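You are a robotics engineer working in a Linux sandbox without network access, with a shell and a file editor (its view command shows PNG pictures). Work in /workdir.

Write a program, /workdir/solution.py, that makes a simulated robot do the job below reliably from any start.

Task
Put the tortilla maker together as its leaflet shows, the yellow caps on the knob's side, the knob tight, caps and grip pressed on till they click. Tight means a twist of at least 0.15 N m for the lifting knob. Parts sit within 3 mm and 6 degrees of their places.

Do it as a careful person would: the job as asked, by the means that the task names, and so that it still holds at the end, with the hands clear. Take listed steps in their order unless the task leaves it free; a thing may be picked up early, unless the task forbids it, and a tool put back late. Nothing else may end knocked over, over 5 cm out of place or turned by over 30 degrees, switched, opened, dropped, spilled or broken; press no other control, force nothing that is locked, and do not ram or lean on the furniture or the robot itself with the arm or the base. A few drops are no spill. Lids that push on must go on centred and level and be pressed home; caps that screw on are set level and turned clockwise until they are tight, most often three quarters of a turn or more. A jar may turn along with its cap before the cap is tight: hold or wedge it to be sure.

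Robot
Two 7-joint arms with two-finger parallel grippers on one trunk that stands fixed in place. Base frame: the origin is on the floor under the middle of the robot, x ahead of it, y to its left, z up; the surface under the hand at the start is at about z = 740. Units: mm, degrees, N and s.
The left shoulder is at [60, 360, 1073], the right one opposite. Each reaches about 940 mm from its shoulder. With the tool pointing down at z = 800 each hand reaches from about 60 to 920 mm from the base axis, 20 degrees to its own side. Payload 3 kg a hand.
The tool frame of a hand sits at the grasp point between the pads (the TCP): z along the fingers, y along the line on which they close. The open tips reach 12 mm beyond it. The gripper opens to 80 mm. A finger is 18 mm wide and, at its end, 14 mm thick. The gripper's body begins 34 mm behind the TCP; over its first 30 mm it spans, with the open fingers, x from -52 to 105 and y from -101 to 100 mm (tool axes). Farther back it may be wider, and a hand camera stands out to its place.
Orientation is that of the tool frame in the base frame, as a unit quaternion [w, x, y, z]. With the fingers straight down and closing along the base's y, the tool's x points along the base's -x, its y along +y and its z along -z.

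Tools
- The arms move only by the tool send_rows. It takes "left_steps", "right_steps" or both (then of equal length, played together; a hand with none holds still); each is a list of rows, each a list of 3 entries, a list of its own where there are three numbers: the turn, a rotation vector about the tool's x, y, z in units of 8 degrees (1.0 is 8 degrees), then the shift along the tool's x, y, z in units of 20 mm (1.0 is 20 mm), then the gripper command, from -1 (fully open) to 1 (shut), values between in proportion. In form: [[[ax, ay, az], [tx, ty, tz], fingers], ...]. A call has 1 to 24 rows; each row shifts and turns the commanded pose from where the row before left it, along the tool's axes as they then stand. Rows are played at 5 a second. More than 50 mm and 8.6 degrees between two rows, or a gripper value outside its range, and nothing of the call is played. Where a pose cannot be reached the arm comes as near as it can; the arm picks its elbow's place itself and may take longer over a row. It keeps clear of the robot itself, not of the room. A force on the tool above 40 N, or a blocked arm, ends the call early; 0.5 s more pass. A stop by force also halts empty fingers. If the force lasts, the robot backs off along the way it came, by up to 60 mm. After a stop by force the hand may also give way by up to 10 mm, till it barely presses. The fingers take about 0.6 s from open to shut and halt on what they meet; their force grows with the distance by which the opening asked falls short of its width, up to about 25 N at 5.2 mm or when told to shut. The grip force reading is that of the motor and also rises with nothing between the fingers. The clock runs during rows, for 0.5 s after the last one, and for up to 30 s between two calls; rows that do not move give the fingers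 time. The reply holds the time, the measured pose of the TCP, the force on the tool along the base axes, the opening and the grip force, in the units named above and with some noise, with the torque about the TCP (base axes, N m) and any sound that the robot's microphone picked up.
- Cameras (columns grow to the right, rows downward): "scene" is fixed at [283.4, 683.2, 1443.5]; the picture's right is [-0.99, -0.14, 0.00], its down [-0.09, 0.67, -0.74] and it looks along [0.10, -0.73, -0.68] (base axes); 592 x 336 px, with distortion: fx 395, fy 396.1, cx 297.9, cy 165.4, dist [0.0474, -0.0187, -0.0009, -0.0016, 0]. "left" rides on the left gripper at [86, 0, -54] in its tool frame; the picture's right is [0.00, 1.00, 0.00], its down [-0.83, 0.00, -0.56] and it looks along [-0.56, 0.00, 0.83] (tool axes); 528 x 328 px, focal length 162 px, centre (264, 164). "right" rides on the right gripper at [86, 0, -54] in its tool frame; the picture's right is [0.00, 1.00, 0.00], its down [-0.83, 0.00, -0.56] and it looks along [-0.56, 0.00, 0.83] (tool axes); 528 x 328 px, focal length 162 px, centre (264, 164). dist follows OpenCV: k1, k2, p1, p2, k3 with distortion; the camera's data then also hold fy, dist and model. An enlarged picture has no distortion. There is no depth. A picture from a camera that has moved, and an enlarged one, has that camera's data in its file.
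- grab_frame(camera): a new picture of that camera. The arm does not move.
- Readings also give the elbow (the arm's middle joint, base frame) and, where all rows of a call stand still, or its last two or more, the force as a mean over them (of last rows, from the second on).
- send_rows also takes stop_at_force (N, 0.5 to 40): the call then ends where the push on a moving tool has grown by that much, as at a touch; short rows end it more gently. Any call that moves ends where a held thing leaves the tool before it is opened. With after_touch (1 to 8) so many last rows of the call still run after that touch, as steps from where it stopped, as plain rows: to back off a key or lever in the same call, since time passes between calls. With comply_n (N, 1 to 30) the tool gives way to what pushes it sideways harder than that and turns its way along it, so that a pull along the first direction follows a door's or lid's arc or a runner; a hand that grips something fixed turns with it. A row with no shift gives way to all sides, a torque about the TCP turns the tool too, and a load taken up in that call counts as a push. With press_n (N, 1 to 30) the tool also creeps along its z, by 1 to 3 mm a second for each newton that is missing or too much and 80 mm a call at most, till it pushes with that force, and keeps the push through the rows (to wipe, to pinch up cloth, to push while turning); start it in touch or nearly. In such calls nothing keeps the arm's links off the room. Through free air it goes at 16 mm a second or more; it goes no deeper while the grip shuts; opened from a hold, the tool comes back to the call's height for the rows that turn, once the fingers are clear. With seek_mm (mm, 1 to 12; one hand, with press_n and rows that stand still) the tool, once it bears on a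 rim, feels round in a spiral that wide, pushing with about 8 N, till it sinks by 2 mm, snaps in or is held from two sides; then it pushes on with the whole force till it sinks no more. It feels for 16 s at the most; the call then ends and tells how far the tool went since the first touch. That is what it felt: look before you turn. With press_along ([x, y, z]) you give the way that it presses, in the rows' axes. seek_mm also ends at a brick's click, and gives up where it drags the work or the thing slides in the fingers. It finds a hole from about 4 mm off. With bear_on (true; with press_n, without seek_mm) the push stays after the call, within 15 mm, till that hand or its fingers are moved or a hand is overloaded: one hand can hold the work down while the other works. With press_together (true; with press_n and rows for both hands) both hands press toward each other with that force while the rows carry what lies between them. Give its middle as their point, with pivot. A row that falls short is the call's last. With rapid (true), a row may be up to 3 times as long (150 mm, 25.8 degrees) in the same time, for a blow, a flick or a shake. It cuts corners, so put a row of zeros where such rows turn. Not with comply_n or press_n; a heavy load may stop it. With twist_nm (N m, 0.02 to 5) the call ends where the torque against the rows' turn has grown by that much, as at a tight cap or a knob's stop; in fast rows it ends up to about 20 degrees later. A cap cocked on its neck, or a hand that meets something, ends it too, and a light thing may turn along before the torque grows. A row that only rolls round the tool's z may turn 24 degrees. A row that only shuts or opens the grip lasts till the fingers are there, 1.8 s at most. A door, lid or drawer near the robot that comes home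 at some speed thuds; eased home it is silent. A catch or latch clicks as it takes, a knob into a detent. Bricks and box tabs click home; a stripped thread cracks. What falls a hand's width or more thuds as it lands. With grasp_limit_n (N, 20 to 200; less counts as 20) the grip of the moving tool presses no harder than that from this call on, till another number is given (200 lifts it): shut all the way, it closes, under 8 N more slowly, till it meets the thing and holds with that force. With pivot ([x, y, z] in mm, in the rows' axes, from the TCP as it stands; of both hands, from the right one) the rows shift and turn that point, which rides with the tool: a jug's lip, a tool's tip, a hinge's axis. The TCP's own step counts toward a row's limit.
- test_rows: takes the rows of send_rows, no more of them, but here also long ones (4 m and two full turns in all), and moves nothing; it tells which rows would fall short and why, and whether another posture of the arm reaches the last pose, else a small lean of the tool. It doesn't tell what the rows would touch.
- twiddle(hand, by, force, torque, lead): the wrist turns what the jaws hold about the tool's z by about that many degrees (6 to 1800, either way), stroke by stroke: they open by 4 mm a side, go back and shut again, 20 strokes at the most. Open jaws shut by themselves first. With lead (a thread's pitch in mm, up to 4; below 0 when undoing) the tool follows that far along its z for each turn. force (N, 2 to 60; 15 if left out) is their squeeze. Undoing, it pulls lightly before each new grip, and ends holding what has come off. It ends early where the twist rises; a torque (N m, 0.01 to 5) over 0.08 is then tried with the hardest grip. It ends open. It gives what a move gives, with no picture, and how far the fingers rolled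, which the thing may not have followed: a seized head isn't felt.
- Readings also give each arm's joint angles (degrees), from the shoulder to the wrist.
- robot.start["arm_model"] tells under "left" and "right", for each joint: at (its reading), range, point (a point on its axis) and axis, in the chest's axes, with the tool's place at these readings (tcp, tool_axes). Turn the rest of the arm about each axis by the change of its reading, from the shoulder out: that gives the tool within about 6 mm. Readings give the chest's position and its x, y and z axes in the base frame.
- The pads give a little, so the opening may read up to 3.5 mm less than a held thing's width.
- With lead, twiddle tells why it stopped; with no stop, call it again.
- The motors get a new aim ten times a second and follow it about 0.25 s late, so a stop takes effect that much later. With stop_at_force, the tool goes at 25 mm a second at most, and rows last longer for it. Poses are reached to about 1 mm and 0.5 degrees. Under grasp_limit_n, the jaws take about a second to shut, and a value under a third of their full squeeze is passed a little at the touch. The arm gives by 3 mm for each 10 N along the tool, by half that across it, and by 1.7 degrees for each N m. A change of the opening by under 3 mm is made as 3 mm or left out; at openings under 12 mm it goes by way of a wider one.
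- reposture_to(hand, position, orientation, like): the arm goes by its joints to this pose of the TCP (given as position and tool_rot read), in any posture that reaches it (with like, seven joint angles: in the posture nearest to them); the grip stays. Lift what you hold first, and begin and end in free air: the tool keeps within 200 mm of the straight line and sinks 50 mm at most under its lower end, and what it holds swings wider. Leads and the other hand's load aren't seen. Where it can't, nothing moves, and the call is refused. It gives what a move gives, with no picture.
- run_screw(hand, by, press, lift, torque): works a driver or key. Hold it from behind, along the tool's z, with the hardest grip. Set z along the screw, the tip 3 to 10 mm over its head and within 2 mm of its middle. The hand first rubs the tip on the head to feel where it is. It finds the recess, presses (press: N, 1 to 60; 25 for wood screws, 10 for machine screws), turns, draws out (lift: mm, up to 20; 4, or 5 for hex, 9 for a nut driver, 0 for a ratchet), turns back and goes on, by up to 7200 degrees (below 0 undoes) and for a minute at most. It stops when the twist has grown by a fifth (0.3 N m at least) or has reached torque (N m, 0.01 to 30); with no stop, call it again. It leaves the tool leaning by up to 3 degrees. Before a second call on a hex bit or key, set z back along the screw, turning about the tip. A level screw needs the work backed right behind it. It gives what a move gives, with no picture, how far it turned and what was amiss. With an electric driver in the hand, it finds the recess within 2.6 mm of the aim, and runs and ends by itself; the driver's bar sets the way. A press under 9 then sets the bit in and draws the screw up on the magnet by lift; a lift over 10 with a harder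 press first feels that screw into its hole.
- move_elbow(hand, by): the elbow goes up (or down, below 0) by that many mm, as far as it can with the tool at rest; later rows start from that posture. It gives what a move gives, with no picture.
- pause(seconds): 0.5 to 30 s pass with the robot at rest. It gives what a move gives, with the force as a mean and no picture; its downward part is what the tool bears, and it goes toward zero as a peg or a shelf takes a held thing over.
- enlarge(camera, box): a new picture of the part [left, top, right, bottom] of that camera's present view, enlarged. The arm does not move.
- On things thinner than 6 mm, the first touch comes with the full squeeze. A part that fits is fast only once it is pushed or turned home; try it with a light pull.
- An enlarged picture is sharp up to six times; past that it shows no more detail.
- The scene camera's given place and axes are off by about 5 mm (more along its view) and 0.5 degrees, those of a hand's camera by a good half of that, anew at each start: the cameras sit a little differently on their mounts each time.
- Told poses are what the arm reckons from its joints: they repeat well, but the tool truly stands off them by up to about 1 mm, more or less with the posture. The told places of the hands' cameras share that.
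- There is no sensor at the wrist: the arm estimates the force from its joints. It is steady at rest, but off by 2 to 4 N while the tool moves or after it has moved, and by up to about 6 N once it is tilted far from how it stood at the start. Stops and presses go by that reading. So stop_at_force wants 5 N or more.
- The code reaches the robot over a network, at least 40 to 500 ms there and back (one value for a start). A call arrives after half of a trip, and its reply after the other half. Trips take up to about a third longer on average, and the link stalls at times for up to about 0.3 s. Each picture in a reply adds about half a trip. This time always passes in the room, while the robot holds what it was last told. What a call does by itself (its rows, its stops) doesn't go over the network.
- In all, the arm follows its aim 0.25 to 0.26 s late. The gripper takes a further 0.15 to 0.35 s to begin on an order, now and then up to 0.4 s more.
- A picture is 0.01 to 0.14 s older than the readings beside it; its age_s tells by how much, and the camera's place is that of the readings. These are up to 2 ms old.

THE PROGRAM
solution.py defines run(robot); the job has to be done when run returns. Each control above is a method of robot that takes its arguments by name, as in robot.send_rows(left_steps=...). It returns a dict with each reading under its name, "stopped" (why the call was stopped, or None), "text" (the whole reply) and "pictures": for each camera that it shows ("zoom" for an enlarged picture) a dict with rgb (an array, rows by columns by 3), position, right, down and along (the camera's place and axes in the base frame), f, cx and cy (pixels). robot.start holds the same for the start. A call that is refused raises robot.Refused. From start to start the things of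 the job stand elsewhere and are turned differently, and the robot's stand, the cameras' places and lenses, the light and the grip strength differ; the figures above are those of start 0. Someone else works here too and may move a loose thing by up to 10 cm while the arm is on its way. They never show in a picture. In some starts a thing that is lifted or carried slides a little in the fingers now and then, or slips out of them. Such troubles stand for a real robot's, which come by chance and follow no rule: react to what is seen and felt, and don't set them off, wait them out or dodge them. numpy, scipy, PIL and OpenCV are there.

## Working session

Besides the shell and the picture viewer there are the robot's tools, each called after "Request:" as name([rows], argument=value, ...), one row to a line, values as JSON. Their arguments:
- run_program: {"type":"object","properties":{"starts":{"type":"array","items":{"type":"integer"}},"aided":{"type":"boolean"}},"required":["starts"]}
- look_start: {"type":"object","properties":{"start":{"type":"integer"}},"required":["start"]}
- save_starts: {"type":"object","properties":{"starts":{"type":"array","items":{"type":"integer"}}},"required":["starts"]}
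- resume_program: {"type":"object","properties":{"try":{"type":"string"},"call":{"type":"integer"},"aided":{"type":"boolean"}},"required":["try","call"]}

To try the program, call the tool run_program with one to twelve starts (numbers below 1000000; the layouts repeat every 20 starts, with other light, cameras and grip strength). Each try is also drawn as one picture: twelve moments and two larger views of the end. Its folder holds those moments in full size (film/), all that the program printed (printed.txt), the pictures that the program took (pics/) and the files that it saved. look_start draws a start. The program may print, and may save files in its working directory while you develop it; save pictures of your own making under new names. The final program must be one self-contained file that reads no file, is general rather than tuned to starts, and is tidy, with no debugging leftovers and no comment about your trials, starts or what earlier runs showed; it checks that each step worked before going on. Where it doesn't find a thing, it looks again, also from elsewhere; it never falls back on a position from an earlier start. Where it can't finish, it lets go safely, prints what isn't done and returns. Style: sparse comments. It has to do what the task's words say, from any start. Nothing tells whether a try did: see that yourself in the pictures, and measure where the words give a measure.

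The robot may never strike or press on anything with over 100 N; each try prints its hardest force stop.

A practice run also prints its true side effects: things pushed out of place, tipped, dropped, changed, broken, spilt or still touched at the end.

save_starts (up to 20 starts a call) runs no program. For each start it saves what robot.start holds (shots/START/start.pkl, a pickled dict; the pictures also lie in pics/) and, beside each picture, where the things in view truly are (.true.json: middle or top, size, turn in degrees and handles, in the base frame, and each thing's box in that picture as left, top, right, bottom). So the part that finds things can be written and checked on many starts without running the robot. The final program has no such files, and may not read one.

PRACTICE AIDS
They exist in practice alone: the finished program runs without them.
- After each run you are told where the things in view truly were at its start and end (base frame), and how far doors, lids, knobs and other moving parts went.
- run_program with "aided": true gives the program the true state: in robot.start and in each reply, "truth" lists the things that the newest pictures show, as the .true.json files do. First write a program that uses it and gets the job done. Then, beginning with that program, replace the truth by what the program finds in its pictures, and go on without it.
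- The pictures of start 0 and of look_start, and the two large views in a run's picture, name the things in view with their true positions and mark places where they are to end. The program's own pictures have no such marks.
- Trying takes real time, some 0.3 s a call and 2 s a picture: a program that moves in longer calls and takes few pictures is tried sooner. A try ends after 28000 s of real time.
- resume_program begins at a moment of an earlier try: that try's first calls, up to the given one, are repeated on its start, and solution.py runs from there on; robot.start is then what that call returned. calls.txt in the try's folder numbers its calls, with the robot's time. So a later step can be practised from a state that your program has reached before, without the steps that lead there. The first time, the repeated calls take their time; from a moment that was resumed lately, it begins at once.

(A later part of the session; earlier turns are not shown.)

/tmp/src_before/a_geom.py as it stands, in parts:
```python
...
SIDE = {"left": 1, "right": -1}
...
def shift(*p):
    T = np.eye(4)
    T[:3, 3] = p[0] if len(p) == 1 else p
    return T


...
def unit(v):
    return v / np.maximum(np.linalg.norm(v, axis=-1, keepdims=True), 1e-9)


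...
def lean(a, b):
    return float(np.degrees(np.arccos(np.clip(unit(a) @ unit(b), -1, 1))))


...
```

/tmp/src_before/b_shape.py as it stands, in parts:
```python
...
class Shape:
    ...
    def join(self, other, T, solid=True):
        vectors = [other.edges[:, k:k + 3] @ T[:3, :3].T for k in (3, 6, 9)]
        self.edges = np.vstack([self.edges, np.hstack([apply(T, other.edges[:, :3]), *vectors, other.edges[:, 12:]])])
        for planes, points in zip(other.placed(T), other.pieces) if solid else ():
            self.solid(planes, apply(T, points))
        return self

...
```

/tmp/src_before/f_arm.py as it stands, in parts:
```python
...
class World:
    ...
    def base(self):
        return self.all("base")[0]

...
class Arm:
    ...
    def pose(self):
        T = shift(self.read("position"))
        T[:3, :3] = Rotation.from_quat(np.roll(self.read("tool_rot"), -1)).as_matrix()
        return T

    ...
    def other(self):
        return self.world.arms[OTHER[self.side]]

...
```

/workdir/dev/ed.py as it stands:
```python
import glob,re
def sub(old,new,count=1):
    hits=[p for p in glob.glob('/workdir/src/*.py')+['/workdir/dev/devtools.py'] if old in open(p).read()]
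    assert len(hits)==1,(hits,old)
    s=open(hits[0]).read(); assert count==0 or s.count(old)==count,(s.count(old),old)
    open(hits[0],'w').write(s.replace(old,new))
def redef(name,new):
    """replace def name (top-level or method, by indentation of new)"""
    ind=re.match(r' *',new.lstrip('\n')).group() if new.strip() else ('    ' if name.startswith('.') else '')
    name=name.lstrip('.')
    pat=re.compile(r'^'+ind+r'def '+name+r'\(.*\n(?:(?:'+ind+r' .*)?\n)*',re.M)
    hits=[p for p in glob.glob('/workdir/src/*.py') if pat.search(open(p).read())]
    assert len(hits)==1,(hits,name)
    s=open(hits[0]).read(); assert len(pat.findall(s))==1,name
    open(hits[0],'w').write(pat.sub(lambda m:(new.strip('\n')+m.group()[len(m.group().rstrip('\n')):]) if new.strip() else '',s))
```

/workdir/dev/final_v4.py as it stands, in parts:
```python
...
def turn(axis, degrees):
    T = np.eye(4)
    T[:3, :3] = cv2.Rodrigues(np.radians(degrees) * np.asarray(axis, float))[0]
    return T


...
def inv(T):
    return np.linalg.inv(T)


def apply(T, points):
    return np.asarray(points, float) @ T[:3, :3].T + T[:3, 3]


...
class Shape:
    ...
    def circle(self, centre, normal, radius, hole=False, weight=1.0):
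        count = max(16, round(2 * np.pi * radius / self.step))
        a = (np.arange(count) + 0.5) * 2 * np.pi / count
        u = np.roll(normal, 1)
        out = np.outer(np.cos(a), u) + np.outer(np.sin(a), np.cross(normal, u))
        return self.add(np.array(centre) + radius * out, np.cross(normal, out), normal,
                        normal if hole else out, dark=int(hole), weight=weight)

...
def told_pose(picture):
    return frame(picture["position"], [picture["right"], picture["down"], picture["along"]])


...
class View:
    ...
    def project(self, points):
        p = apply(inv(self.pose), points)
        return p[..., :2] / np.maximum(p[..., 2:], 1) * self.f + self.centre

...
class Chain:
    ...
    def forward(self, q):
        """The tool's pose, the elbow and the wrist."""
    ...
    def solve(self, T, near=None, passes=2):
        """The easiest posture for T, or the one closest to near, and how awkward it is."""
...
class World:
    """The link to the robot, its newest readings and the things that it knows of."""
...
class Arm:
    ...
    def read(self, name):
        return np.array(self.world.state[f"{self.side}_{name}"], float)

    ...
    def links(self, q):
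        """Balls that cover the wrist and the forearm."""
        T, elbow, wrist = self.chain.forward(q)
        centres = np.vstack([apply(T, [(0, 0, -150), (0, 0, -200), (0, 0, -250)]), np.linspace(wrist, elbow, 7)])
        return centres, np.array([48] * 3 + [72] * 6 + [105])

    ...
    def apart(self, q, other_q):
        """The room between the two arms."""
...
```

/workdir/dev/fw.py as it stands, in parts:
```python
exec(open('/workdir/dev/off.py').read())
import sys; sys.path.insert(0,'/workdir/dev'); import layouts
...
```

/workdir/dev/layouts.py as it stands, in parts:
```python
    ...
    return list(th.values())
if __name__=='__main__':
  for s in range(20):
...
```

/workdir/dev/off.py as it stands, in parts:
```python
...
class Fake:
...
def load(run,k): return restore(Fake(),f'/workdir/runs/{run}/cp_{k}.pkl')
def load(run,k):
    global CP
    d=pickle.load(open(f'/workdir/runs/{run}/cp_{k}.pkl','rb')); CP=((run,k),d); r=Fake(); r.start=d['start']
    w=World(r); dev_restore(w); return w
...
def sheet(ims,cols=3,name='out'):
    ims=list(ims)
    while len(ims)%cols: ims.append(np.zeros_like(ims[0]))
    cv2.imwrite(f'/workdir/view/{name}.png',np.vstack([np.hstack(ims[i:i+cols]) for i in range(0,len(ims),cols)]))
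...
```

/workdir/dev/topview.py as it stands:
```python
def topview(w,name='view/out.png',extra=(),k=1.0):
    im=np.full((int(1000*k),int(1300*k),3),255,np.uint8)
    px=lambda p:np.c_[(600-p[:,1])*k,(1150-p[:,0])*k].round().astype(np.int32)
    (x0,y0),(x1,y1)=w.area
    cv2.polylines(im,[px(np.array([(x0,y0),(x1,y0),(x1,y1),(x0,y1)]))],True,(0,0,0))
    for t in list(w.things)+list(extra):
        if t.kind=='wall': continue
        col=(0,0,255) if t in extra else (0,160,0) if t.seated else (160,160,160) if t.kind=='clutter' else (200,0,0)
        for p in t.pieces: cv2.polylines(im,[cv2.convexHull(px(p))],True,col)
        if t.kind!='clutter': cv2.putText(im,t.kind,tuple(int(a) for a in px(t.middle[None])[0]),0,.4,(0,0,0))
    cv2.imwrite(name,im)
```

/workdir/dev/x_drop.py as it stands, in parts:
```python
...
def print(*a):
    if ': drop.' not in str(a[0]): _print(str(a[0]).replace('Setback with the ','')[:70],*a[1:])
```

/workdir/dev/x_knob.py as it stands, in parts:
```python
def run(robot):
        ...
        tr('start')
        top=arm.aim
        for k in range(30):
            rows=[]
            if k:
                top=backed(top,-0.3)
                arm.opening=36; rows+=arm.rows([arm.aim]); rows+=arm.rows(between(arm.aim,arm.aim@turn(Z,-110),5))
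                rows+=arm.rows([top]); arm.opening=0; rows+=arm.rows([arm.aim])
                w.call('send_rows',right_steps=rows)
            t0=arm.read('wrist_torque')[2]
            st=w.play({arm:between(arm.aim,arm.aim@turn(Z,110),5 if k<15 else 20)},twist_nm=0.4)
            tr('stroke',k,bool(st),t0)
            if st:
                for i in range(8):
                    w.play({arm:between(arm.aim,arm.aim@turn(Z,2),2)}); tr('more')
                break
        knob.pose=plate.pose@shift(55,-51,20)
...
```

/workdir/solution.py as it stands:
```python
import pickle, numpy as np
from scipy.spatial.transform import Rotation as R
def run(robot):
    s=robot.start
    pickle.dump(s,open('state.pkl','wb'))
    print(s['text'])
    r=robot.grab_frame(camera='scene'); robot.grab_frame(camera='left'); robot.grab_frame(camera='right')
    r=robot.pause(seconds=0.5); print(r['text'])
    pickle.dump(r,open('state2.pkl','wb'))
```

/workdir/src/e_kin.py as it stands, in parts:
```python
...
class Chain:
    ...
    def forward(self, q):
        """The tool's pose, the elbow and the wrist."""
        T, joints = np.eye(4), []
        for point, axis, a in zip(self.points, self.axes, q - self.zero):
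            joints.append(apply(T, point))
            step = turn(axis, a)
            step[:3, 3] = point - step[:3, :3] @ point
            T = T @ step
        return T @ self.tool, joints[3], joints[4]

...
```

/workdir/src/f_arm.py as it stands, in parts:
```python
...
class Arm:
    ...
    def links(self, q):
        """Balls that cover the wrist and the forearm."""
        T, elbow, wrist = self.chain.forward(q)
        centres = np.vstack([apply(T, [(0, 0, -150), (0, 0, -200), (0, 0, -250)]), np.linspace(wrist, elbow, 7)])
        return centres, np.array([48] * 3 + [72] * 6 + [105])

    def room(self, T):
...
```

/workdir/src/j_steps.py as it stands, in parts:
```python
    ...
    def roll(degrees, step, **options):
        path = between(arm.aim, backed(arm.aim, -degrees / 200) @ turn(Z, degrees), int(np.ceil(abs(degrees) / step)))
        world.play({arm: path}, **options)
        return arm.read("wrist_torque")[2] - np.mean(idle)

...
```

```bash
cd /workdir && cp dev/final_v4.py solution.py && ls runs/068_start286/pics runs/068_start286/film && cat > /tmp/t.py <<'E'
exec(open('dev/off.py').read())
s=pickle.load(open('runs/068_start286/state.pkl','rb'))
print(s.keys())
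w=load('066_start206',1)
L,Rr=w.arms['left'],w.arms['right']
ql,qr=np.array(s['left_joint angles']),np.array(s['right_joint angles'])
for a,q in ((L,ql),(Rr,qr)):
    T,e,wr=a.chain.forward(q); print(T[:3,3],e,wr, a.chain.solve(T))
    print(a.links(q))
print(L.apart(ql,qr))
print(L.chain.points-L.chain.shoulder, L.chain.axes, L.chain.zero, L.chain.low, L.chain.high)
E
python3 /tmp/t.py
```

```text
runs/068_start286/film:
00_0s.png
01_33s.png
02_69s.png
03_141s.png
04_198s.png
05_279s.png
06_461s.png
07_634s.png
08_830s.png
09_972s.png
10_1139s.png
11_1203s.png

runs/068_start286/pics:
945_scene.json
945_scene.png
946_left.json
946_left.png
947_right.json
947_right.png
dict_keys(['stopped', 'text', 'clock', 'left_position', 'left_tool_rot', 'left_force', 'left_wrist_torque', 'left_finger_gap', 'left_grasp_force', 'left_joint angles', 'left_elbow', 'right_position', 'right_tool_rot', 'right_force', 'right_wrist_torque', 'right_finger_gap', 'right_grasp_force', 'right_joint angles', 'right_elbow', "left joints allow a turn about the tool's z of", "right joints allow a turn about the tool's z of", 'the left forearm leant on something, up to 13 N', 'chest position', 'chest axes', 'stops so far', 'stopped in row 2 (left hand)', 'pictures', 'arm_model'])
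[407.69  -3.92 802.12] [ 200.16  223.56 1334.6 ] [ 348.91   62.31 1008.87] (array([ 46.34,  22.16,  -0.03, 136.01,   0.09,  21.67, -44.55]), np.float64(9.74377636827395e-07))
(array([[ 407.45,   -3.6 ,  952.12],
       [ 407.37,   -3.49, 1002.12],
       [ 407.29,   -3.39, 1052.12],
       [ 348.91,   62.31, 1008.87],
       [ 324.11,   89.19, 1063.16],
       [ 299.32,  116.06, 1117.45],
       [ 274.53,  142.94, 1171.74],
       [ 249.74,  169.81, 1226.02],
       [ 224.95,  196.69, 1280.31],
       [ 200.16,  223.56, 1334.6 ]]), array([ 48,  48,  48,  72,  72,  72,  72,  72,  72, 105]))
[ 405.28 -123.46  803.15] [ 192.37 -274.6  1359.29] [ 320.11 -149.09 1009.72] (array([  27.79,   14.35,   11.11,  150.98,   58.68,   10.02, -108.05]), np.float64(0.5892494268148538))
(array([[ 404.  , -161.89,  948.14],
       [ 403.58, -174.69,  996.47],
       [ 403.15, -187.5 , 1044.8 ],
       [ 320.11, -149.09, 1009.72],
       [ 298.82, -170.01, 1067.98],
       [ 277.53, -190.93, 1126.25],
       [ 256.24, -211.84, 1184.51],
       [ 234.95, -232.76, 1242.77],
       [ 213.66, -253.68, 1301.03],
       [ 192.37, -274.6 , 1359.29]]), array([ 48,  48,  48,  72,  72,  72,  72,  72,  72, 105]))
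33.46627521764832
[[   0.     0.     0. ]
 [   0.     0.     0. ]
 [  24.2   -8.   315. ]
 [  99.7  -40.7  308.3]
 [ 432.1 -185.6  157.5]
 [ 432.1 -185.6  157.5]
 [ 512.7 -220.9   50.5]] [[ 0.    0.   -1.  ]
 [ 0.31  0.95  0.  ]
 [-0.08  0.03 -1.  ]
 [ 0.4   0.92 -0.01]
 [-0.75  0.33  0.57]
 [ 0.4   0.92  0.  ]
 [ 0.   -0.    1.  ]] [ 18.23   4.63   5.17 120.09  -0.51  55.31  23.69] [-164.  -99. -164.    6. -164.  -33. -209.] [164.  99. 164. 174. 164. 179. 119.]
```

View /workdir/runs/068_start286/film.png

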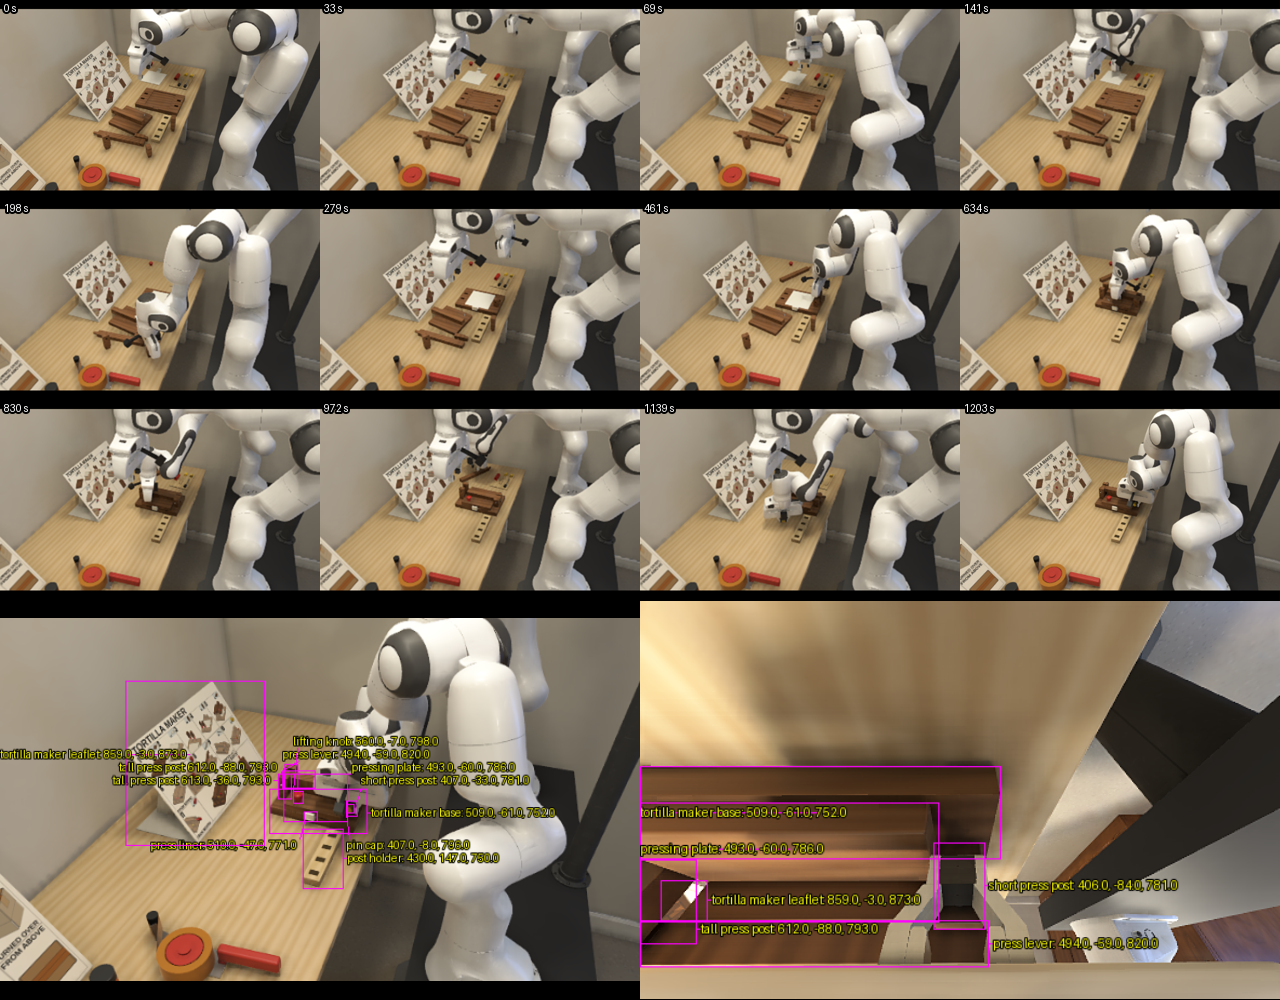

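```bash
cd /workdir && cat > solution.py <<'E'
import pickle, numpy as np
def run(robot):
    out=[]
    def snap(r):
        p=robot.grab_frame(camera='scene')['pictures']['scene']
        z=robot.enlarge(camera='scene',box=[100,0,500,227])['pictures']['zoom']
        out.append(({k:v for k,v in r.items() if k!='pictures'},p,z))
    mv=lambda h,p,o=[0,0,1,0]: robot.reposture_to(hand=h,position=p,orientation=o)
    mv('left',[450,370,1150]); 
    snap(mv('right',[520,-150,900])); snap(mv('right',[450,100,900]))
    mv('right',[450,-370,1150])
    snap(mv('left',[480,0,900])); snap(mv('left',[350,-100,900]))
    pickle.dump((robot.start,out),open('arms.pkl','wb'))
E
```

```text
(no output)
```

Request:
run_program(starts=[286], aided=true)

```text
start 286: the program ran to its end; ended at 16 s after 14 calls; force stops 0; side effects: none; picture: runs/069_start286/film.png
truly, at the start (base frame, mm): tortilla maker base middle [509.0, -61.0, 752.0], turned 89.0 degrees; press liner middle [643.0, -316.0, 751.0], turned -93.0 degrees; short press post middle [429.0, 328.0, 773.0], turned -139.0 degrees; short press post middle [500.0, 248.0, 755.0], turned 94.0 degrees; tall press post middle [374.0, 133.0, 785.0], turned -174.0 degrees; tall press post middle [630.0, 349.0, 785.0], turned -38.0 degrees; pressing plate middle [621.0, 139.0, 762.0], turned -101.0 degrees; press lever middle [608.0, 281.0, 751.0], turned -86.0 degrees; hinge pin middle [410.0, -298.0, 755.0], turned -3.0 degrees; hinge pin middle [450.0, -300.0, 755.0], turned -3.0 degrees; lifting knob middle [721.0, -453.0, 754.0], turned 81.0 degrees; pin cap middle [404.0, -388.0, 755.0], turned -3.0 degrees; pin cap middle [444.0, -390.0, 755.0], turned -3.0 degrees; lever grip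 middle [489.0, -341.0, 759.0], turned -3.0 degrees; post holder middle [430.0, 147.0, 750.0], turned -90.0 degrees; pin rest middle [450.0, -339.0, 747.0], turned -93.0 degrees
truly, at the end (base frame, mm): tortilla maker base middle [509.0, -61.0, 752.0], turned 89.0 degrees; press liner middle [643.0, -316.0, 751.0], turned -93.0 degrees; short press post middle [429.0, 328.0, 773.0], turned -139.0 degrees; short press post middle [500.0, 248.0, 755.0], turned 94.0 degrees; tall press post middle [374.0, 133.0, 785.0], turned -174.0 degrees; tall press post middle [630.0, 349.0, 785.0], turned -38.0 degrees; pressing plate middle [621.0, 139.0, 762.0], turned -101.0 degrees; press lever middle [608.0, 281.0, 751.0], turned -86.0 degrees; hinge pin middle [410.0, -298.0, 755.0], turned -3.0 degrees; hinge pin middle [450.0, -300.0, 755.0], turned -3.0 degrees; lifting knob middle [721.0, -453.0, 754.0], turned 81.0 degrees; pin cap middle [404.0, -388.0, 755.0], turned -3.0 degrees; pin cap middle [444.0, -390.0, 755.0], turned -3.0 degrees; lever grip middle [489.0, -341.0, 759.0], turned -3.0 degrees; post holder middle [430.0, 147.0, 750.0], turned -90.0 degrees; pin rest middle [450.0, -339.0, 747.0], turned -93.0 degrees
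```

```bash
cd /workdir && cp dev/final_v4.py solution.py && cat > dev/armdraw.py <<'E'
exec(open('dev/off.py').read())
start,out=pickle.load(open('runs/069_start286/arms.pkl','rb'))
r=Fake(); r.start=start; w=World(r)
def frames(ch,q):
    T=np.eye(4); P=[];A=[]
    for point,axis,a in zip(ch.points,ch.axes,q-ch.zero):
        P.append(apply(T,point)); A.append(T[:3,:3]@axis); s=turn(axis,a); s[:3,3]=point-s[:3,:3]@point; T=T@s
    return np.array(P),np.array(A)
ims=[]
for k,(s,p,z) in enumerate(out):
    a=w.arms['right' if k<2 else 'left']; q=np.array(s[a.side+'_joint angles']); print(q)
    v=View(z,told_pose(z)); K=1.4; im=cv2.resize(z['rgb'][:,:,::-1],None,fx=K,fy=K).copy()
    P,A=frames(a.chain,q)
    def ball(c,r,col):
        d=apply(inv(v.pose),c)[2]
        if d>100: cv2.circle(im,tuple(int(x*K) for x in v.project(np.array([c]))[0]),int(K*v.f*r/d),col,1)
    for c,r_ in zip(*a.links(q)): ball(c,r_,(0,255,0))
    ball(P[5]+80*A[5],50,(0,0,255)); ball(P[5]-80*A[5],50,(255,0,0))
    ims.append(im)
sheet(ims,2)
E
python3 dev/armdraw.py
```

```text
[ 26.9   8.5  -2.4 136.4   0.7  34.9  24.1]
[ 47.8  22.1   1.9 115.5  -1.1  42.5  50.4]
[ 51.   15.1 -10.4 126.7   4.3  38.3  37.6]
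[ 67.3  13.8  -9.4 128.7   3.3  37.5  55.6]
```

View /workdir/view/out.png

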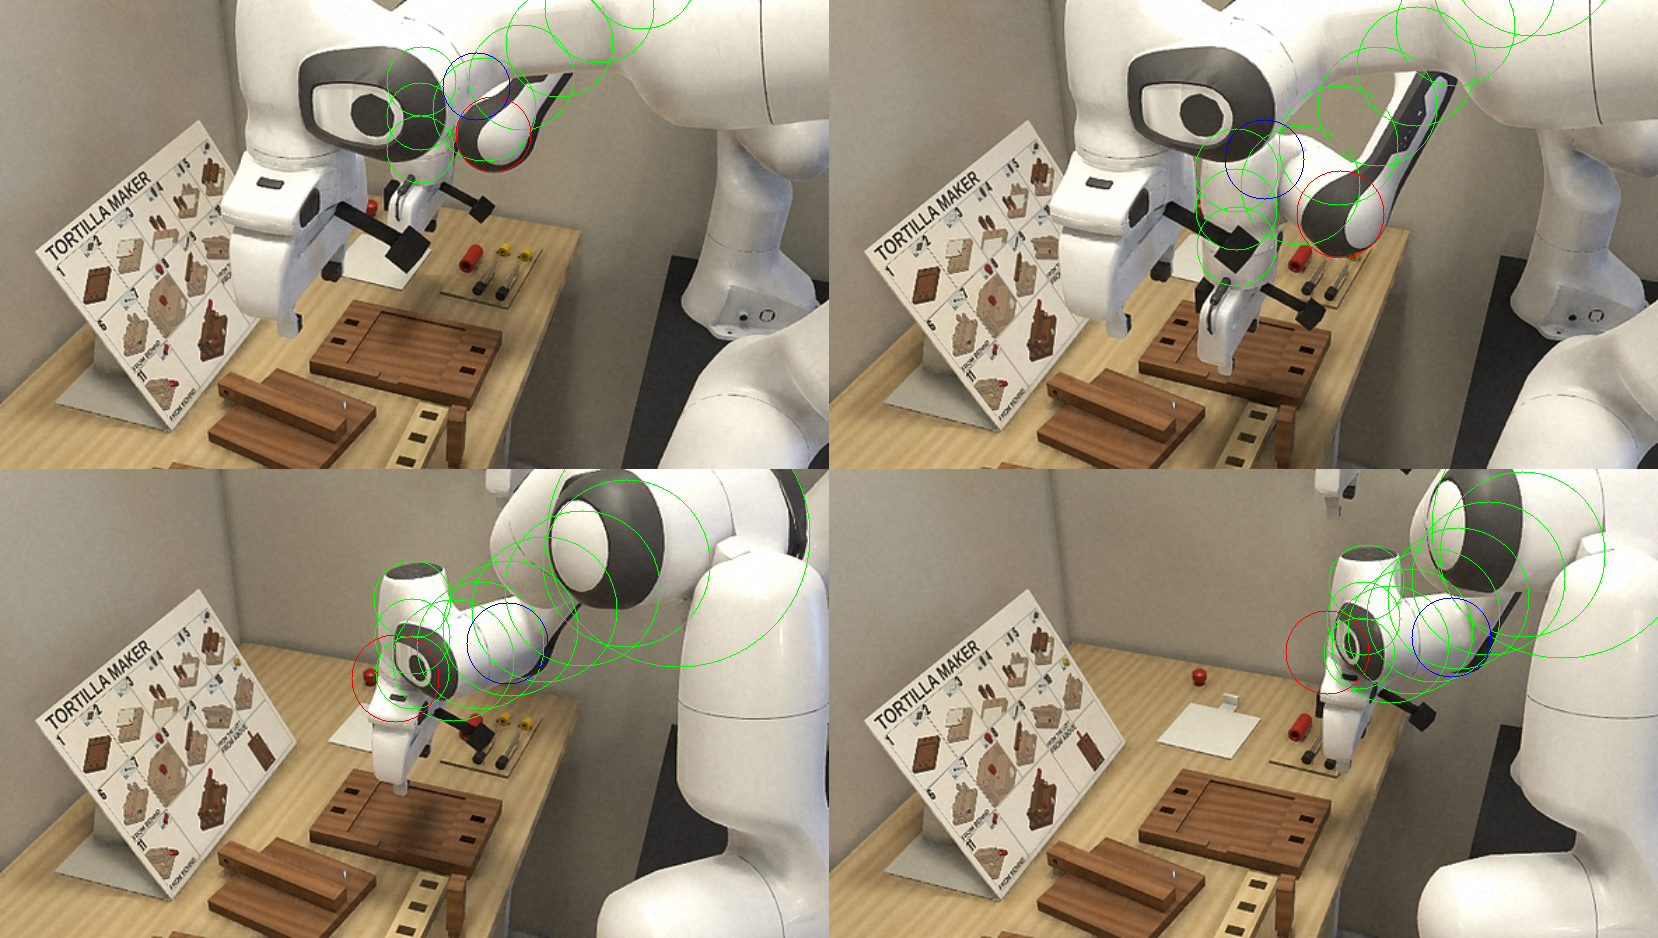

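```bash
cd /workdir && grep -c "other arm" runs/*/raw.txt | grep -v ":0"; echo; grep -h -o "the [a-z]* [a-z ]* leant on[a-z ]*" runs/*/raw.txt | sort | uniq -c; grep -c "leant on" runs/0[4-6]*/raw.txt | grep -v ":0" | tr '\n' ' '; echo; grep -h -o "blocked ([^)]*)" runs/*/raw.txt | sort | uniq -c; grep -n "forward(" src/*.py | cut -c1-170
```

```text
      2 the right upper arm leant on something

      5 blocked (hand on something outside)
      1 blocked (upper arm on something outside)
src/e_kin.py:33:    def forward(self, q):
src/f_arm.py:151:        T, elbow, wrist = self.chain.forward(q)
src/f_arm.py:183:            tools.append(Thing("hand", arm.chain.forward(joints)[0], hand_shape(30)))
src/f_arm.py:192:        straight = np.linspace(*(self.chain.forward(q)[0][:3, 3] for q in (q0, q1)), count)
src/f_arm.py:195:            swung = self.chain.forward(q)[0]
src/f_arm.py:231:        aside = lambda q, x, y: [self.chain.solve(shift(x, y * SIDE[self.side], 0) @ self.chain.forward(q)[0], q)[0]]
src/f_arm.py:254:            self.swing(self.chain.forward(q)[0], q)
src/f_arm.py:266:            for pose in [self.chain.forward(p)[0] for p in np.linspace(now, q, 12)[1:-1]] + [T]:
```

```bash
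cd /workdir && grep -l "leant on" runs/*/raw.txt; grep -l "blocked" runs/*/raw.txt; ls runs/*/raw.txt | wc -l; grep -n "SIDE\b *=\|SIDE," src/a_geom.py; cat > /tmp/e.py <<'E'
from ed import *
sub('''        """The tool's pose, the elbow and the wrist."""
        T, joints = np.eye(4), []
        for point, axis, a in zip(self.points, self.axes, q - self.zero):
            joints.append(apply(T, point))
''','''        """The tool's pose, and a point and the axis of each joint."""
        T, points, axes = np.eye(4), [], []
        for point, axis, a in zip(self.points, self.axes, q - self.zero):
            points.append(apply(T, point))
            axes.append(T[:3, :3] @ axis)
''')
sub('''        return T @ self.tool, joints[3], joints[4]''','''        return T @ self.tool, points, axes''')
sub('''        """Balls that cover the wrist and the forearm."""
        T, elbow, wrist = self.chain.forward(q)
        centres = np.vstack([apply(T, [(0, 0, -150), (0, 0, -200), (0, 0, -250)]), np.linspace(wrist, elbow, 7)])
        return centres, np.array([48] * 3 + [72] * 6 + [105])
''','''        """Balls that cover the wrist and the forearm, whose lower end stands out toward the other arm."""
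        T, points, axes = self.chain.forward(q)
        elbow, wrist = points[3:5]
        side = wrist - np.outer((80, 85, 70), SIDE[self.side] * axes[5]) + np.outer((0, 70, 140), axes[4])
        centres = np.vstack([apply(T, [(0, 0, -150), (0, 0, -200), (0, 0, -250)]), side, np.linspace(wrist, elbow, 7)])
        return centres, np.array([48] * 3 + [56, 42, 42] + [72] * 6 + [105])
''')
E
PYTHONPATH=dev python3 /tmp/e.py; cat > /tmp/t.py <<'E'
exec(open('dev/off.py').read())
s=pickle.load(open('runs/068_start286/state.pkl','rb'))
w=load('066_start206',1)
L,Rr=w.arms['left'],w.arms['right']
ql,qr=np.array(s['left_joint angles']),np.array(s['right_joint angles'])
for a,q in ((L,ql),(Rr,qr)):
    T,P,A=a.chain.forward(q); print(unit(P[3]-P[4])@A[4], A[5])
print('contact',L.apart(ql,qr))
for f in sorted(glob.glob('runs/06[46]*/raw.txt')+glob.glob('runs/05*/raw.txt')):
    raw=open(f).read()
    l=re.findall(r'left_joint angles: (\[.*\])',raw); r=re.findall(r'right_joint angles: (\[.*\])',raw)
    pl=re.findall(r'left_position: (\[.*\])',raw); pr=re.findall(r'right_position: (\[.*\])',raw)
    o=[L.apart(np.array(eval(a)),np.array(eval(b))) for a,b,c,d in zip(l,r,pl,pr) if np.linalg.norm(np.subtract(eval(c),eval(d)))<400]
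    if o: print(f[5:17],round(min(o)),end='; ')
E
python3 /tmp/t.py
```

```text
runs/032_start4/raw.txt
runs/025_start13/raw.txt
runs/032_start4/raw.txt
runs/036_start50/raw.txt
runs/037_start60/raw.txt
runs/048_start210/raw.txt
runs/064_start256/raw.txt
182
13:SIDE = {"left": 1, "right": -1}
0.977708433927496 [ 0.75  0.66 -0.  ]
-0.9776966834744341 [0.32 0.92 0.25]
contact -20.154473683587582
050_start232 40; 050_start233 40; 050_start234 40; 050_start236 26; 050_start237 18; 050_start238 34; 050_start239 17; 059_start243 -8; 059_start245 -21; 059_start248 -7; 059_start249 -8; 064_start252 -7; 064_start253 -18; 064_start254 -9; 064_start255 -8; 064_start256 -11; 064_start257 -12; 064_start258 -22; 064_start259 -7; 064_start263 -8; 064_start268 -10; 064_start269 -9; 066_start200 -18; 066_start202 -10; 066_start206 28; 066_start207 -21; 066_start211 -15; 066_start214 -16; 066_start217 16; 066_start218 -29; 
```

```bash
cd /workdir && cat > /tmp/e.py <<'E'
from ed import *
sub('''        side = wrist - np.outer((80, 85, 70), SIDE[self.side] * axes[5]) + np.outer((0, 70, 140), axes[4])''',
'''        side = wrist + SIDE[self.side] * np.array([(0, -80), (70, -85), (140, -70)]) @ axes[4:6]''')
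E
PYTHONPATH=dev python3 /tmp/e.py; python3 /tmp/t.py; sed -i '/ball(P\[5\]+80/d' dev/armdraw.py; python3 dev/armdraw.py;  grep -B3 -A22 "blocked" runs/064_start256/raw.txt | cut -c1-150 | grep -v "chest\|allow" | head -40
```

```text
0.977708433927496 [ 0.75  0.66 -0.  ]
-0.9776966834744341 [0.32 0.92 0.25]
contact -7.861845515164646
050_start232 40; 050_start233 40; 050_start234 40; 050_start236 26; 050_start237 18; 050_start238 34; 050_start239 17; 059_start243 -8; 059_start245 -5; 059_start248 -7; 059_start249 -8; 064_start252 -5; 064_start253 -7; 064_start254 -5; 064_start255 -8; 064_start256 -11; 064_start257 -6; 064_start258 -5; 064_start259 -7; 064_start263 -8; 064_start268 -5; 064_start269 -9; 066_start200 -6; 066_start202 -10; 066_start206 28; 066_start207 -8; 066_start211 -6; 066_start214 -7; 066_start217 16; 066_start218 -5; [ 26.9   8.5  -2.4 136.4   0.7  34.9  24.1]
[ 47.8  22.1   1.9 115.5  -1.1  42.5  50.4]
[ 51.   15.1 -10.4 126.7   4.3  38.3  37.6]
[ 67.3  13.8  -9.4 128.7   3.3  37.5  55.6]
stops so far: 2, the hardest at 40 N
stopped in row 4 (left hand): the arm was blocked (hand on something outside); the commanded pose is now the measured one
#1086 send_rows {}
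clock: 1431.4
left_position: [533.7, -13.5, 826.9]
left_tool_rot: [0.09, 0.705, 0.697, -0.093]
left_force: [-0.5, 0.7, 0.6]
left_wrist_torque: [0.02, -0.14, 0.14]
left_finger_gap: 0.0
left_grasp_force: 24.0
left_joint angles: [37.6, 28.9, 0.4, 120.3, 29.2, 24.6, -78.9]
left_elbow: [238.3, 223.1, 1310.0]
right_position: [531.4, -150.7, 827.3]
right_tool_rot: [0.061, -0.699, 0.71, 0.062]
right_force: [0.3, 0.0, 0.3]
right_wrist_torque: [0.07, 0.11, 0.06]
right_finger_gap: 17.2
right_grasp_force: 31.1
right_joint angles: [12.5, 19.6, 10.6, 136.1, 15.8, 21.6, -81.4]
right_elbow: [234.9, -306.2, 1343.1]
stops so far: 2, the hardest at 40 N
```

View /workdir/view/out.png

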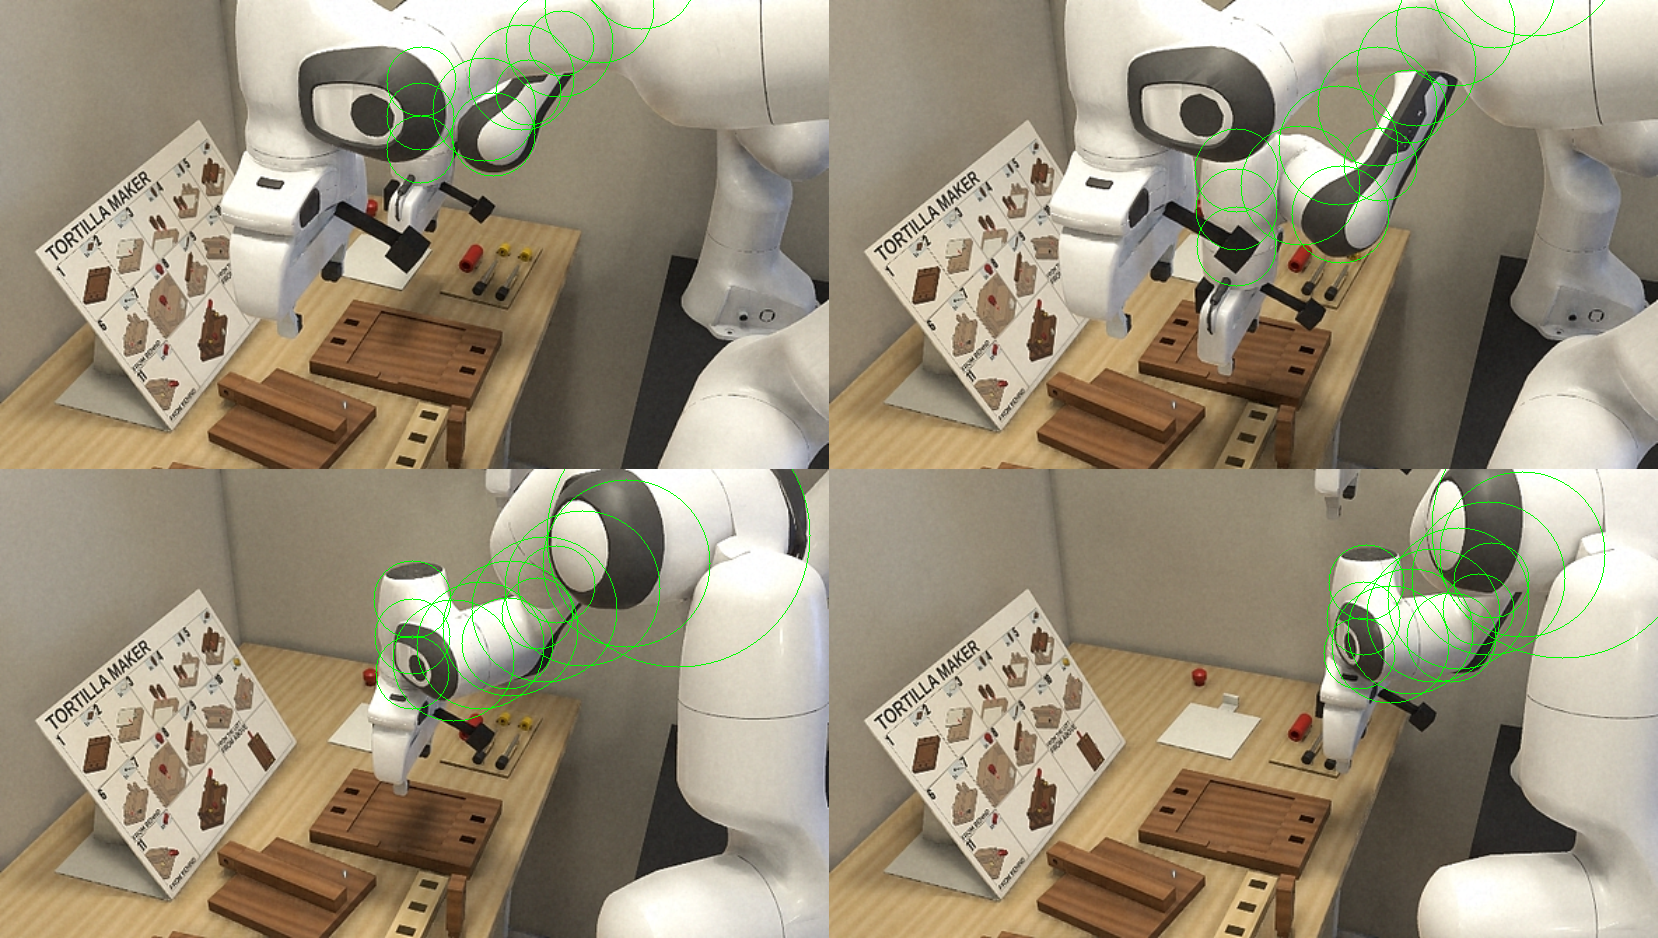

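```bash
cd /workdir && ls runs/*/cp_14.pkl | wc -l; ls runs/*/cp_14.pkl | sed 's/runs.//; s/.cp_14.pkl//' | tr '\n' ' '; nproc; cat > dev/kin_sim.py <<'E'
exec(open('/workdir/dev/off.py').read())
class Kin:
    class Refused(Exception): pass
    def __init__(s,w): s.w=w; s.min=99; s.width=17.3; s.n=0; s.at=None
    def put(s,a,T,near,out):
        q=a.chain.solve(T,near)[0]
        if q is None: q=near; s.noik=True
        out[a.side+'_position']=T[:3,3]; out[a.side+'_tool_rot']=np.roll(Rotation.from_matrix(T[:3,:3]).as_quat(),1); out[a.side+'_joint angles']=q
        s.w.state.update(out); d=a.apart(q,a.other.read('joint angles'))
        if d<s.min: s.min=d
    def send_rows(s,**k):
        out=dict(stopped=None,text='snap' if 'left_steps' in k and 'right_steps' in k and s.snap else '')
        for h,a in s.w.arms.items():
            for r in k.get(h+'_steps',[]):
                M=shift(20*np.array(r[1])); M[:3,:3]=Rotation.from_rotvec(np.radians(8*np.array(r[0]))).as_matrix()
                s.put(a,a.pose@M,a.read('joint angles'),out)
                op=(1-r[2])*40
                if op>1: out[h+'_finger_gap']=op
                elif a.gap>0 and s.closing: out[h+'_finger_gap']=s.closing
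                elif not a.held and a.gap>28 or s.propping==h: out[h+'_finger_gap']=0
        return out
    def reposture_to(s,hand,position,orientation,like):
        T=shift(position); T[:3,:3]=Rotation.from_quat(np.roll(orientation,-1)).as_matrix(); out=dict(stopped=None,text='')
        s.put(s.w.arms[hand],T,np.array(like),out); return out
Kin.closing=0; Kin.snap=True; Kin.propping=None; Kin.noik=False
def log(*a): pass
def inspect(*a): pass
def see_held(*a): pass
def see_base(*a): pass
def refit(w,v,t,*a,**k): return t.pose,1
Arm.look=lambda *a,**k: None
_close=close_on
def close_on(thing,grasp,loose=True):
    r=grasp.arm.world.robot; r.closing=grasp.width; r.grasp=grasp; r.n+=1
    try: _close(thing,grasp,loose)
    finally: r.closing=0
_prop=prop
def prop(arm,*a,**k):
    arm.world.robot.propping=arm.side
    try: _prop(arm,*a,**k)
    finally: arm.world.robot.propping=None
_sq=squeeze
def squeeze(arm,d):
    r=arm.world.robot; r.at=f"{arm.side[0]} {lean(arm.aim[:3,2],-Z):.0f}/{lean(arm.other.aim[:3,2],-Z):.0f}"; _sq(arm,d); r.snap=True
def one(job):
    run,snap=job; out=[]
    w=load(run,14); 
    for k in (14,15,16):
        r=w.robot=Kin(w); r.snap=snap; t=time.time()
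        try: STEPS[k][1](w,*STEPS[k][2:]); out.append(f'{r.at} c{r.grasp.cost:.0f} n{r.n} d{r.min:.0f}{"!" if r.noik else ""} {time.time()-t:.0f}s')
        except Failed as e:
            out.append(f'FAIL {e} @'+'>'.join(f.name for f in traceback.extract_tb(e.__traceback__)[2:])); break
    return f'{run} L{int(run.split("start")[1])%20} {w.base.pose[0,3]:.0f} | '+' | '.join(out)
if __name__=='__main__':
    import sys,multiprocessing as mp
    runs={}
    for f in sorted(glob.glob('/workdir/runs/*/cp_14.pkl')):
        run=f.split('/')[-2]
        if 'state' in pickle.load(open(f,'rb')): runs.setdefault(int(run.split('start')[1])%20,[]).append(run)
    n=int(sys.argv[1]); snap=sys.argv[2]=='1'; only=list(map(int,sys.argv[3:]))
    jobs=[(r,snap) for k in sorted(runs) if not only or k in only for r in runs[k][-n:]]
    with mp.Pool(os.cpu_count()) as p:
        for l in p.imap(one,jobs): print(l,flush=True)
E
OMP_NUM_THREADS=1 OPENBLAS_NUM_THREADS=1 timeout 560 python3 dev/kin_sim.py 1 1
```

```text
100
032_start3 035_start40 035_start44 035_start49 035_start52 036_start43 036_start50 036_start53 036_start54 036_start55 036_start56 036_start57 036_start58 036_start59 037_start60 037_start61 037_start62 037_start65 037_start67 037_start68 037_start71 037_start72 038_start63 038_start64 038_start69 038_start70 038_start75 038_start80 038_start97 041_start106 041_start107 041_start108 041_start110 041_start112 041_start115 041_start116 041_start117 041_start118 042_start100 042_start101 042_start102 042_start104 042_start105 042_start109 042_start111 042_start113 042_start114 042_start119 042_start126 043_start123 044_start127 044_start128 044_start129 044_start130 044_start132 044_start135 044_start136 044_start137 044_start138 044_start143 044_start144 045_start146 048_start210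 048_start216 048_start217 048_start219 049_start220 049_start221 049_start223 049_start224 049_start225 049_start226 049_start227 049_start228 049_start229 049_start230 049_start231 059_start243 059_start245 059_start248 059_start249 063_start245 064_start252 064_start253 064_start254 064_start255 064_start256 064_start257 064_start258 064_start259 064_start263 064_start268 064_start269 066_start200 066_start202 066_start207 066_start211 066_start214 066_start217 066_start218 2
066_start200 L0 455 | FAIL the left arm did not arrive (None) @push_fit>fetch>take>close_on>close_on>travel>go
049_start221 L1 636 | r 26/15 c8 n1 d15 8s | r 16/15 c7 n1 d15 6s | r 12/21 c11 n1 d29 7s
066_start202 L2 636 | r 16/21 c8 n1 d25 9s | r 26/15 c8 n1 d22 10s | r 24/21 c13 n1 d15 17s
064_start263 L3 428 | r 26/15 c10 n1 d19 11s | r 31/15 c11 n1 d40 10s | r 0/15 c7 n1 d40 12s
049_start224 L4 538 | r 0/33 c9 n1 d30 8s | r 12/15 c10 n1 d10 7s | r 0/15 c8 n1 d40 10s
063_start245 L5 634 | l 16/15 c7 n2 d13 32s | l 26/15 c6 n2 d25 22s | r 24/15 c10 n1 d40 7s
049_start226 L6 510 | l 16/15 c7 n2 d4 33s | l 16/15 c6 n2 d12 30s | r 12/15 c7 n1 d22 10s
066_start207 L7 634 | r 23/15 c8 n1 d36 8s | r 12/15 c8 n1 d0 7s | r 24/33 c15 n1 d27 17s
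064_start268 L8 661 | FAIL the right arm did not arrive (None) @push_fit>fetch>take>close_on>close_on>travel>go
064_start269 L9 635 | r 26/15 c8 n1 d29 9s | r 12/15 c7 n1 d14 8s | r 24/33 c10 n1 d40 8s
049_start230 L10 531 | r 26/15 c8 n1 d34 10s | r 0/21 c8 n1 d23 9s | r 0/15 c8 n1 d40 17s
066_start211 L11 550 | r 26/15 c8 n1 d19 9s | r 12/15 c7 n1 d13 9s | r 0/15 c7 n1 d40 11s
064_start252 L12 636 | r 26/21 c9 n1 d34 8s | r 16/21 c8 n1 d30 9s | r 12/21 c8 n1 d38 11s
064_start253 L13 570 | r 26/15 c8 n1 d36 8s | r 12/15 c7 n1 d21 7s | r 24/15 c8 n1 d38 10s
066_start214 L14 548 | r 26/15 c8 n1 d34 9s | r 12/15 c8 n1 d24 8s | r 12/15 c8 n1 d40 16s
064_start255 L15 640 | r 16/21 c8 n1 d34 8s | r 26/15 c7 n1 d31 8s | r 24/33 c9 n1 d40 6s
064_start256 L16 636 | FAIL the right arm did not arrive (None) @push_fit>fetch>take>close_on>close_on>travel>go
066_start217 L17 396 | r 16/21 c7 n2 d34 30s | r 12/21 c8 n2 d22 37s | r 0/15 c9 n1 d40 19s
066_start218 L18 630 | l 16/21 c7 n2 d23 32s | l 26/15 c6 n2 d27 23s | r 24/15 c11 n1 d24 8s
064_start259 L19 469 | r 31/15 c10 n1 d40 9s | r 23/15 c13 n1 d27 33s | r 0/15 c8 n1 d40 11s
```

```bash
cd /workdir && sed -i 's/^    w=load(run,14); $/    w=load(run,14)\n    for a in w.arms.values(): a.aim=a.pose/' dev/kin_sim.py && OMP_NUM_THREADS=1 OPENBLAS_NUM_THREADS=1 timeout 575 python3 dev/kin_sim.py 1 0
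```

```text
066_start200 L0 455 | r 15/15 c8 n2 d11 33s | r 0/21 c8 n2 d13 46s | r 0/15 c9 n1 d40 24s
049_start221 L1 636 | r 15/15 c8 n1 d9 11s | FAIL no way for the right hand to push @push_fit>prop>prop
066_start202 L2 636 | r 15/21 c8 n1 d20 9s | r 15/15 c8 n1 d13 11s | FAIL no way for the right hand to push @push_fit>prop>prop
064_start263 L3 428 | r 15/15 c10 n1 d15 12s | r 30/15 c11 n1 d21 11s | r 0/15 c7 n1 d40 13s
049_start224 L4 538 | r 0/33 c9 n1 d23 8s | r 15/15 c10 n1 d1 8s | r 0/15 c8 n1 d40 10s
063_start245 L5 634 | FAIL no way for the left hand to push @push_fit>prop>prop
049_start226 L6 510 | FAIL no way for the left hand to push @push_fit>prop>prop
066_start207 L7 634 | FAIL no way for the right hand to push @push_fit>prop>prop
064_start268 L8 661 | r 15/21 c8 n1 d19 7s | r 15/15 c7 n1 d23 8s | FAIL no way for the right hand to push @push_fit>prop>prop
064_start269 L9 635 | FAIL no way for the right hand to push @push_fit>prop>prop
049_start230 L10 531 | r 15/15 c8 n1 d21 12s | r 0/21 c8 n1 d13 10s | r 0/15 c8 n1 d40 18s
066_start211 L11 550 | r 15/15 c8 n1 d14 10s | r 15/15 c7 n1 d5 10s | r 0/15 c7 n1 d28 13s
064_start252 L12 636 | r 30/21 c9 n1 d25 9s | r 0/21 c8 n1 d11 11s | r 15/21 c8 n1 d37 12s
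064_start253 L13 570 | r 30/15 c8 n1 d12 10s | r 15/15 c7 n1 d13 8s | r 15/15 c8 n1 d18 12s
066_start214 L14 548 | r 30/15 c8 n1 d7 10s | r 30/15 c8 n1 d9 11s | r 15/15 c8 n1 d33 16s
064_start255 L15 640 | r 15/21 c8 n1 d16 9s | r 15/15 c7 n1 d22 10s | FAIL no way for the right hand to push @push_fit>prop>prop
064_start256 L16 636 | r 15/21 c8 n1 d22 11s | r 15/15 c7 n1 d15 12s | r 30/33 c10 n1 d32! 8s
066_start217 L17 396 | r 15/21 c7 n2 d13 31s | r 30/21 c8 n2 d12 38s | r 0/15 c9 n1 d40 18s
066_start218 L18 630 | l 30/21 c7 n2 d19 34s | FAIL no way for the left hand to push @push_fit>prop>prop
064_start259 L19 469 | r 15/15 c10 n1 d28 8s | r 30/15 c13 n1 d18 32s | r 0/15 c8 n1 d40 11s
```

```bash
cd /workdir && python3 - <<'E'
import glob,re
for f in sorted(glob.glob('runs/0[456]*/log.txt')):
    t=open(f).read(); L=[l for l in t.split('\n') if 'squeeze' in l or 'snap' in l or 'CHECKPOINT' in l or 'advance' in l]
    s=''
    for l in L:
        c='q' if '] squeeze' in l else 'S' if 'snap' in l else '|' if 'CHECK' in l else 'a'
        if not s or s[-1]!=c: s+=c
    segs=[x for x in s.split('|') if 'q' in x]
    odd=[x for x in segs if x not in('aqSq','aSaq','aqS')]
    if odd: print(f[5:18],odd)
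E
```

```text
044_start130/ ['aqaqSq']
```

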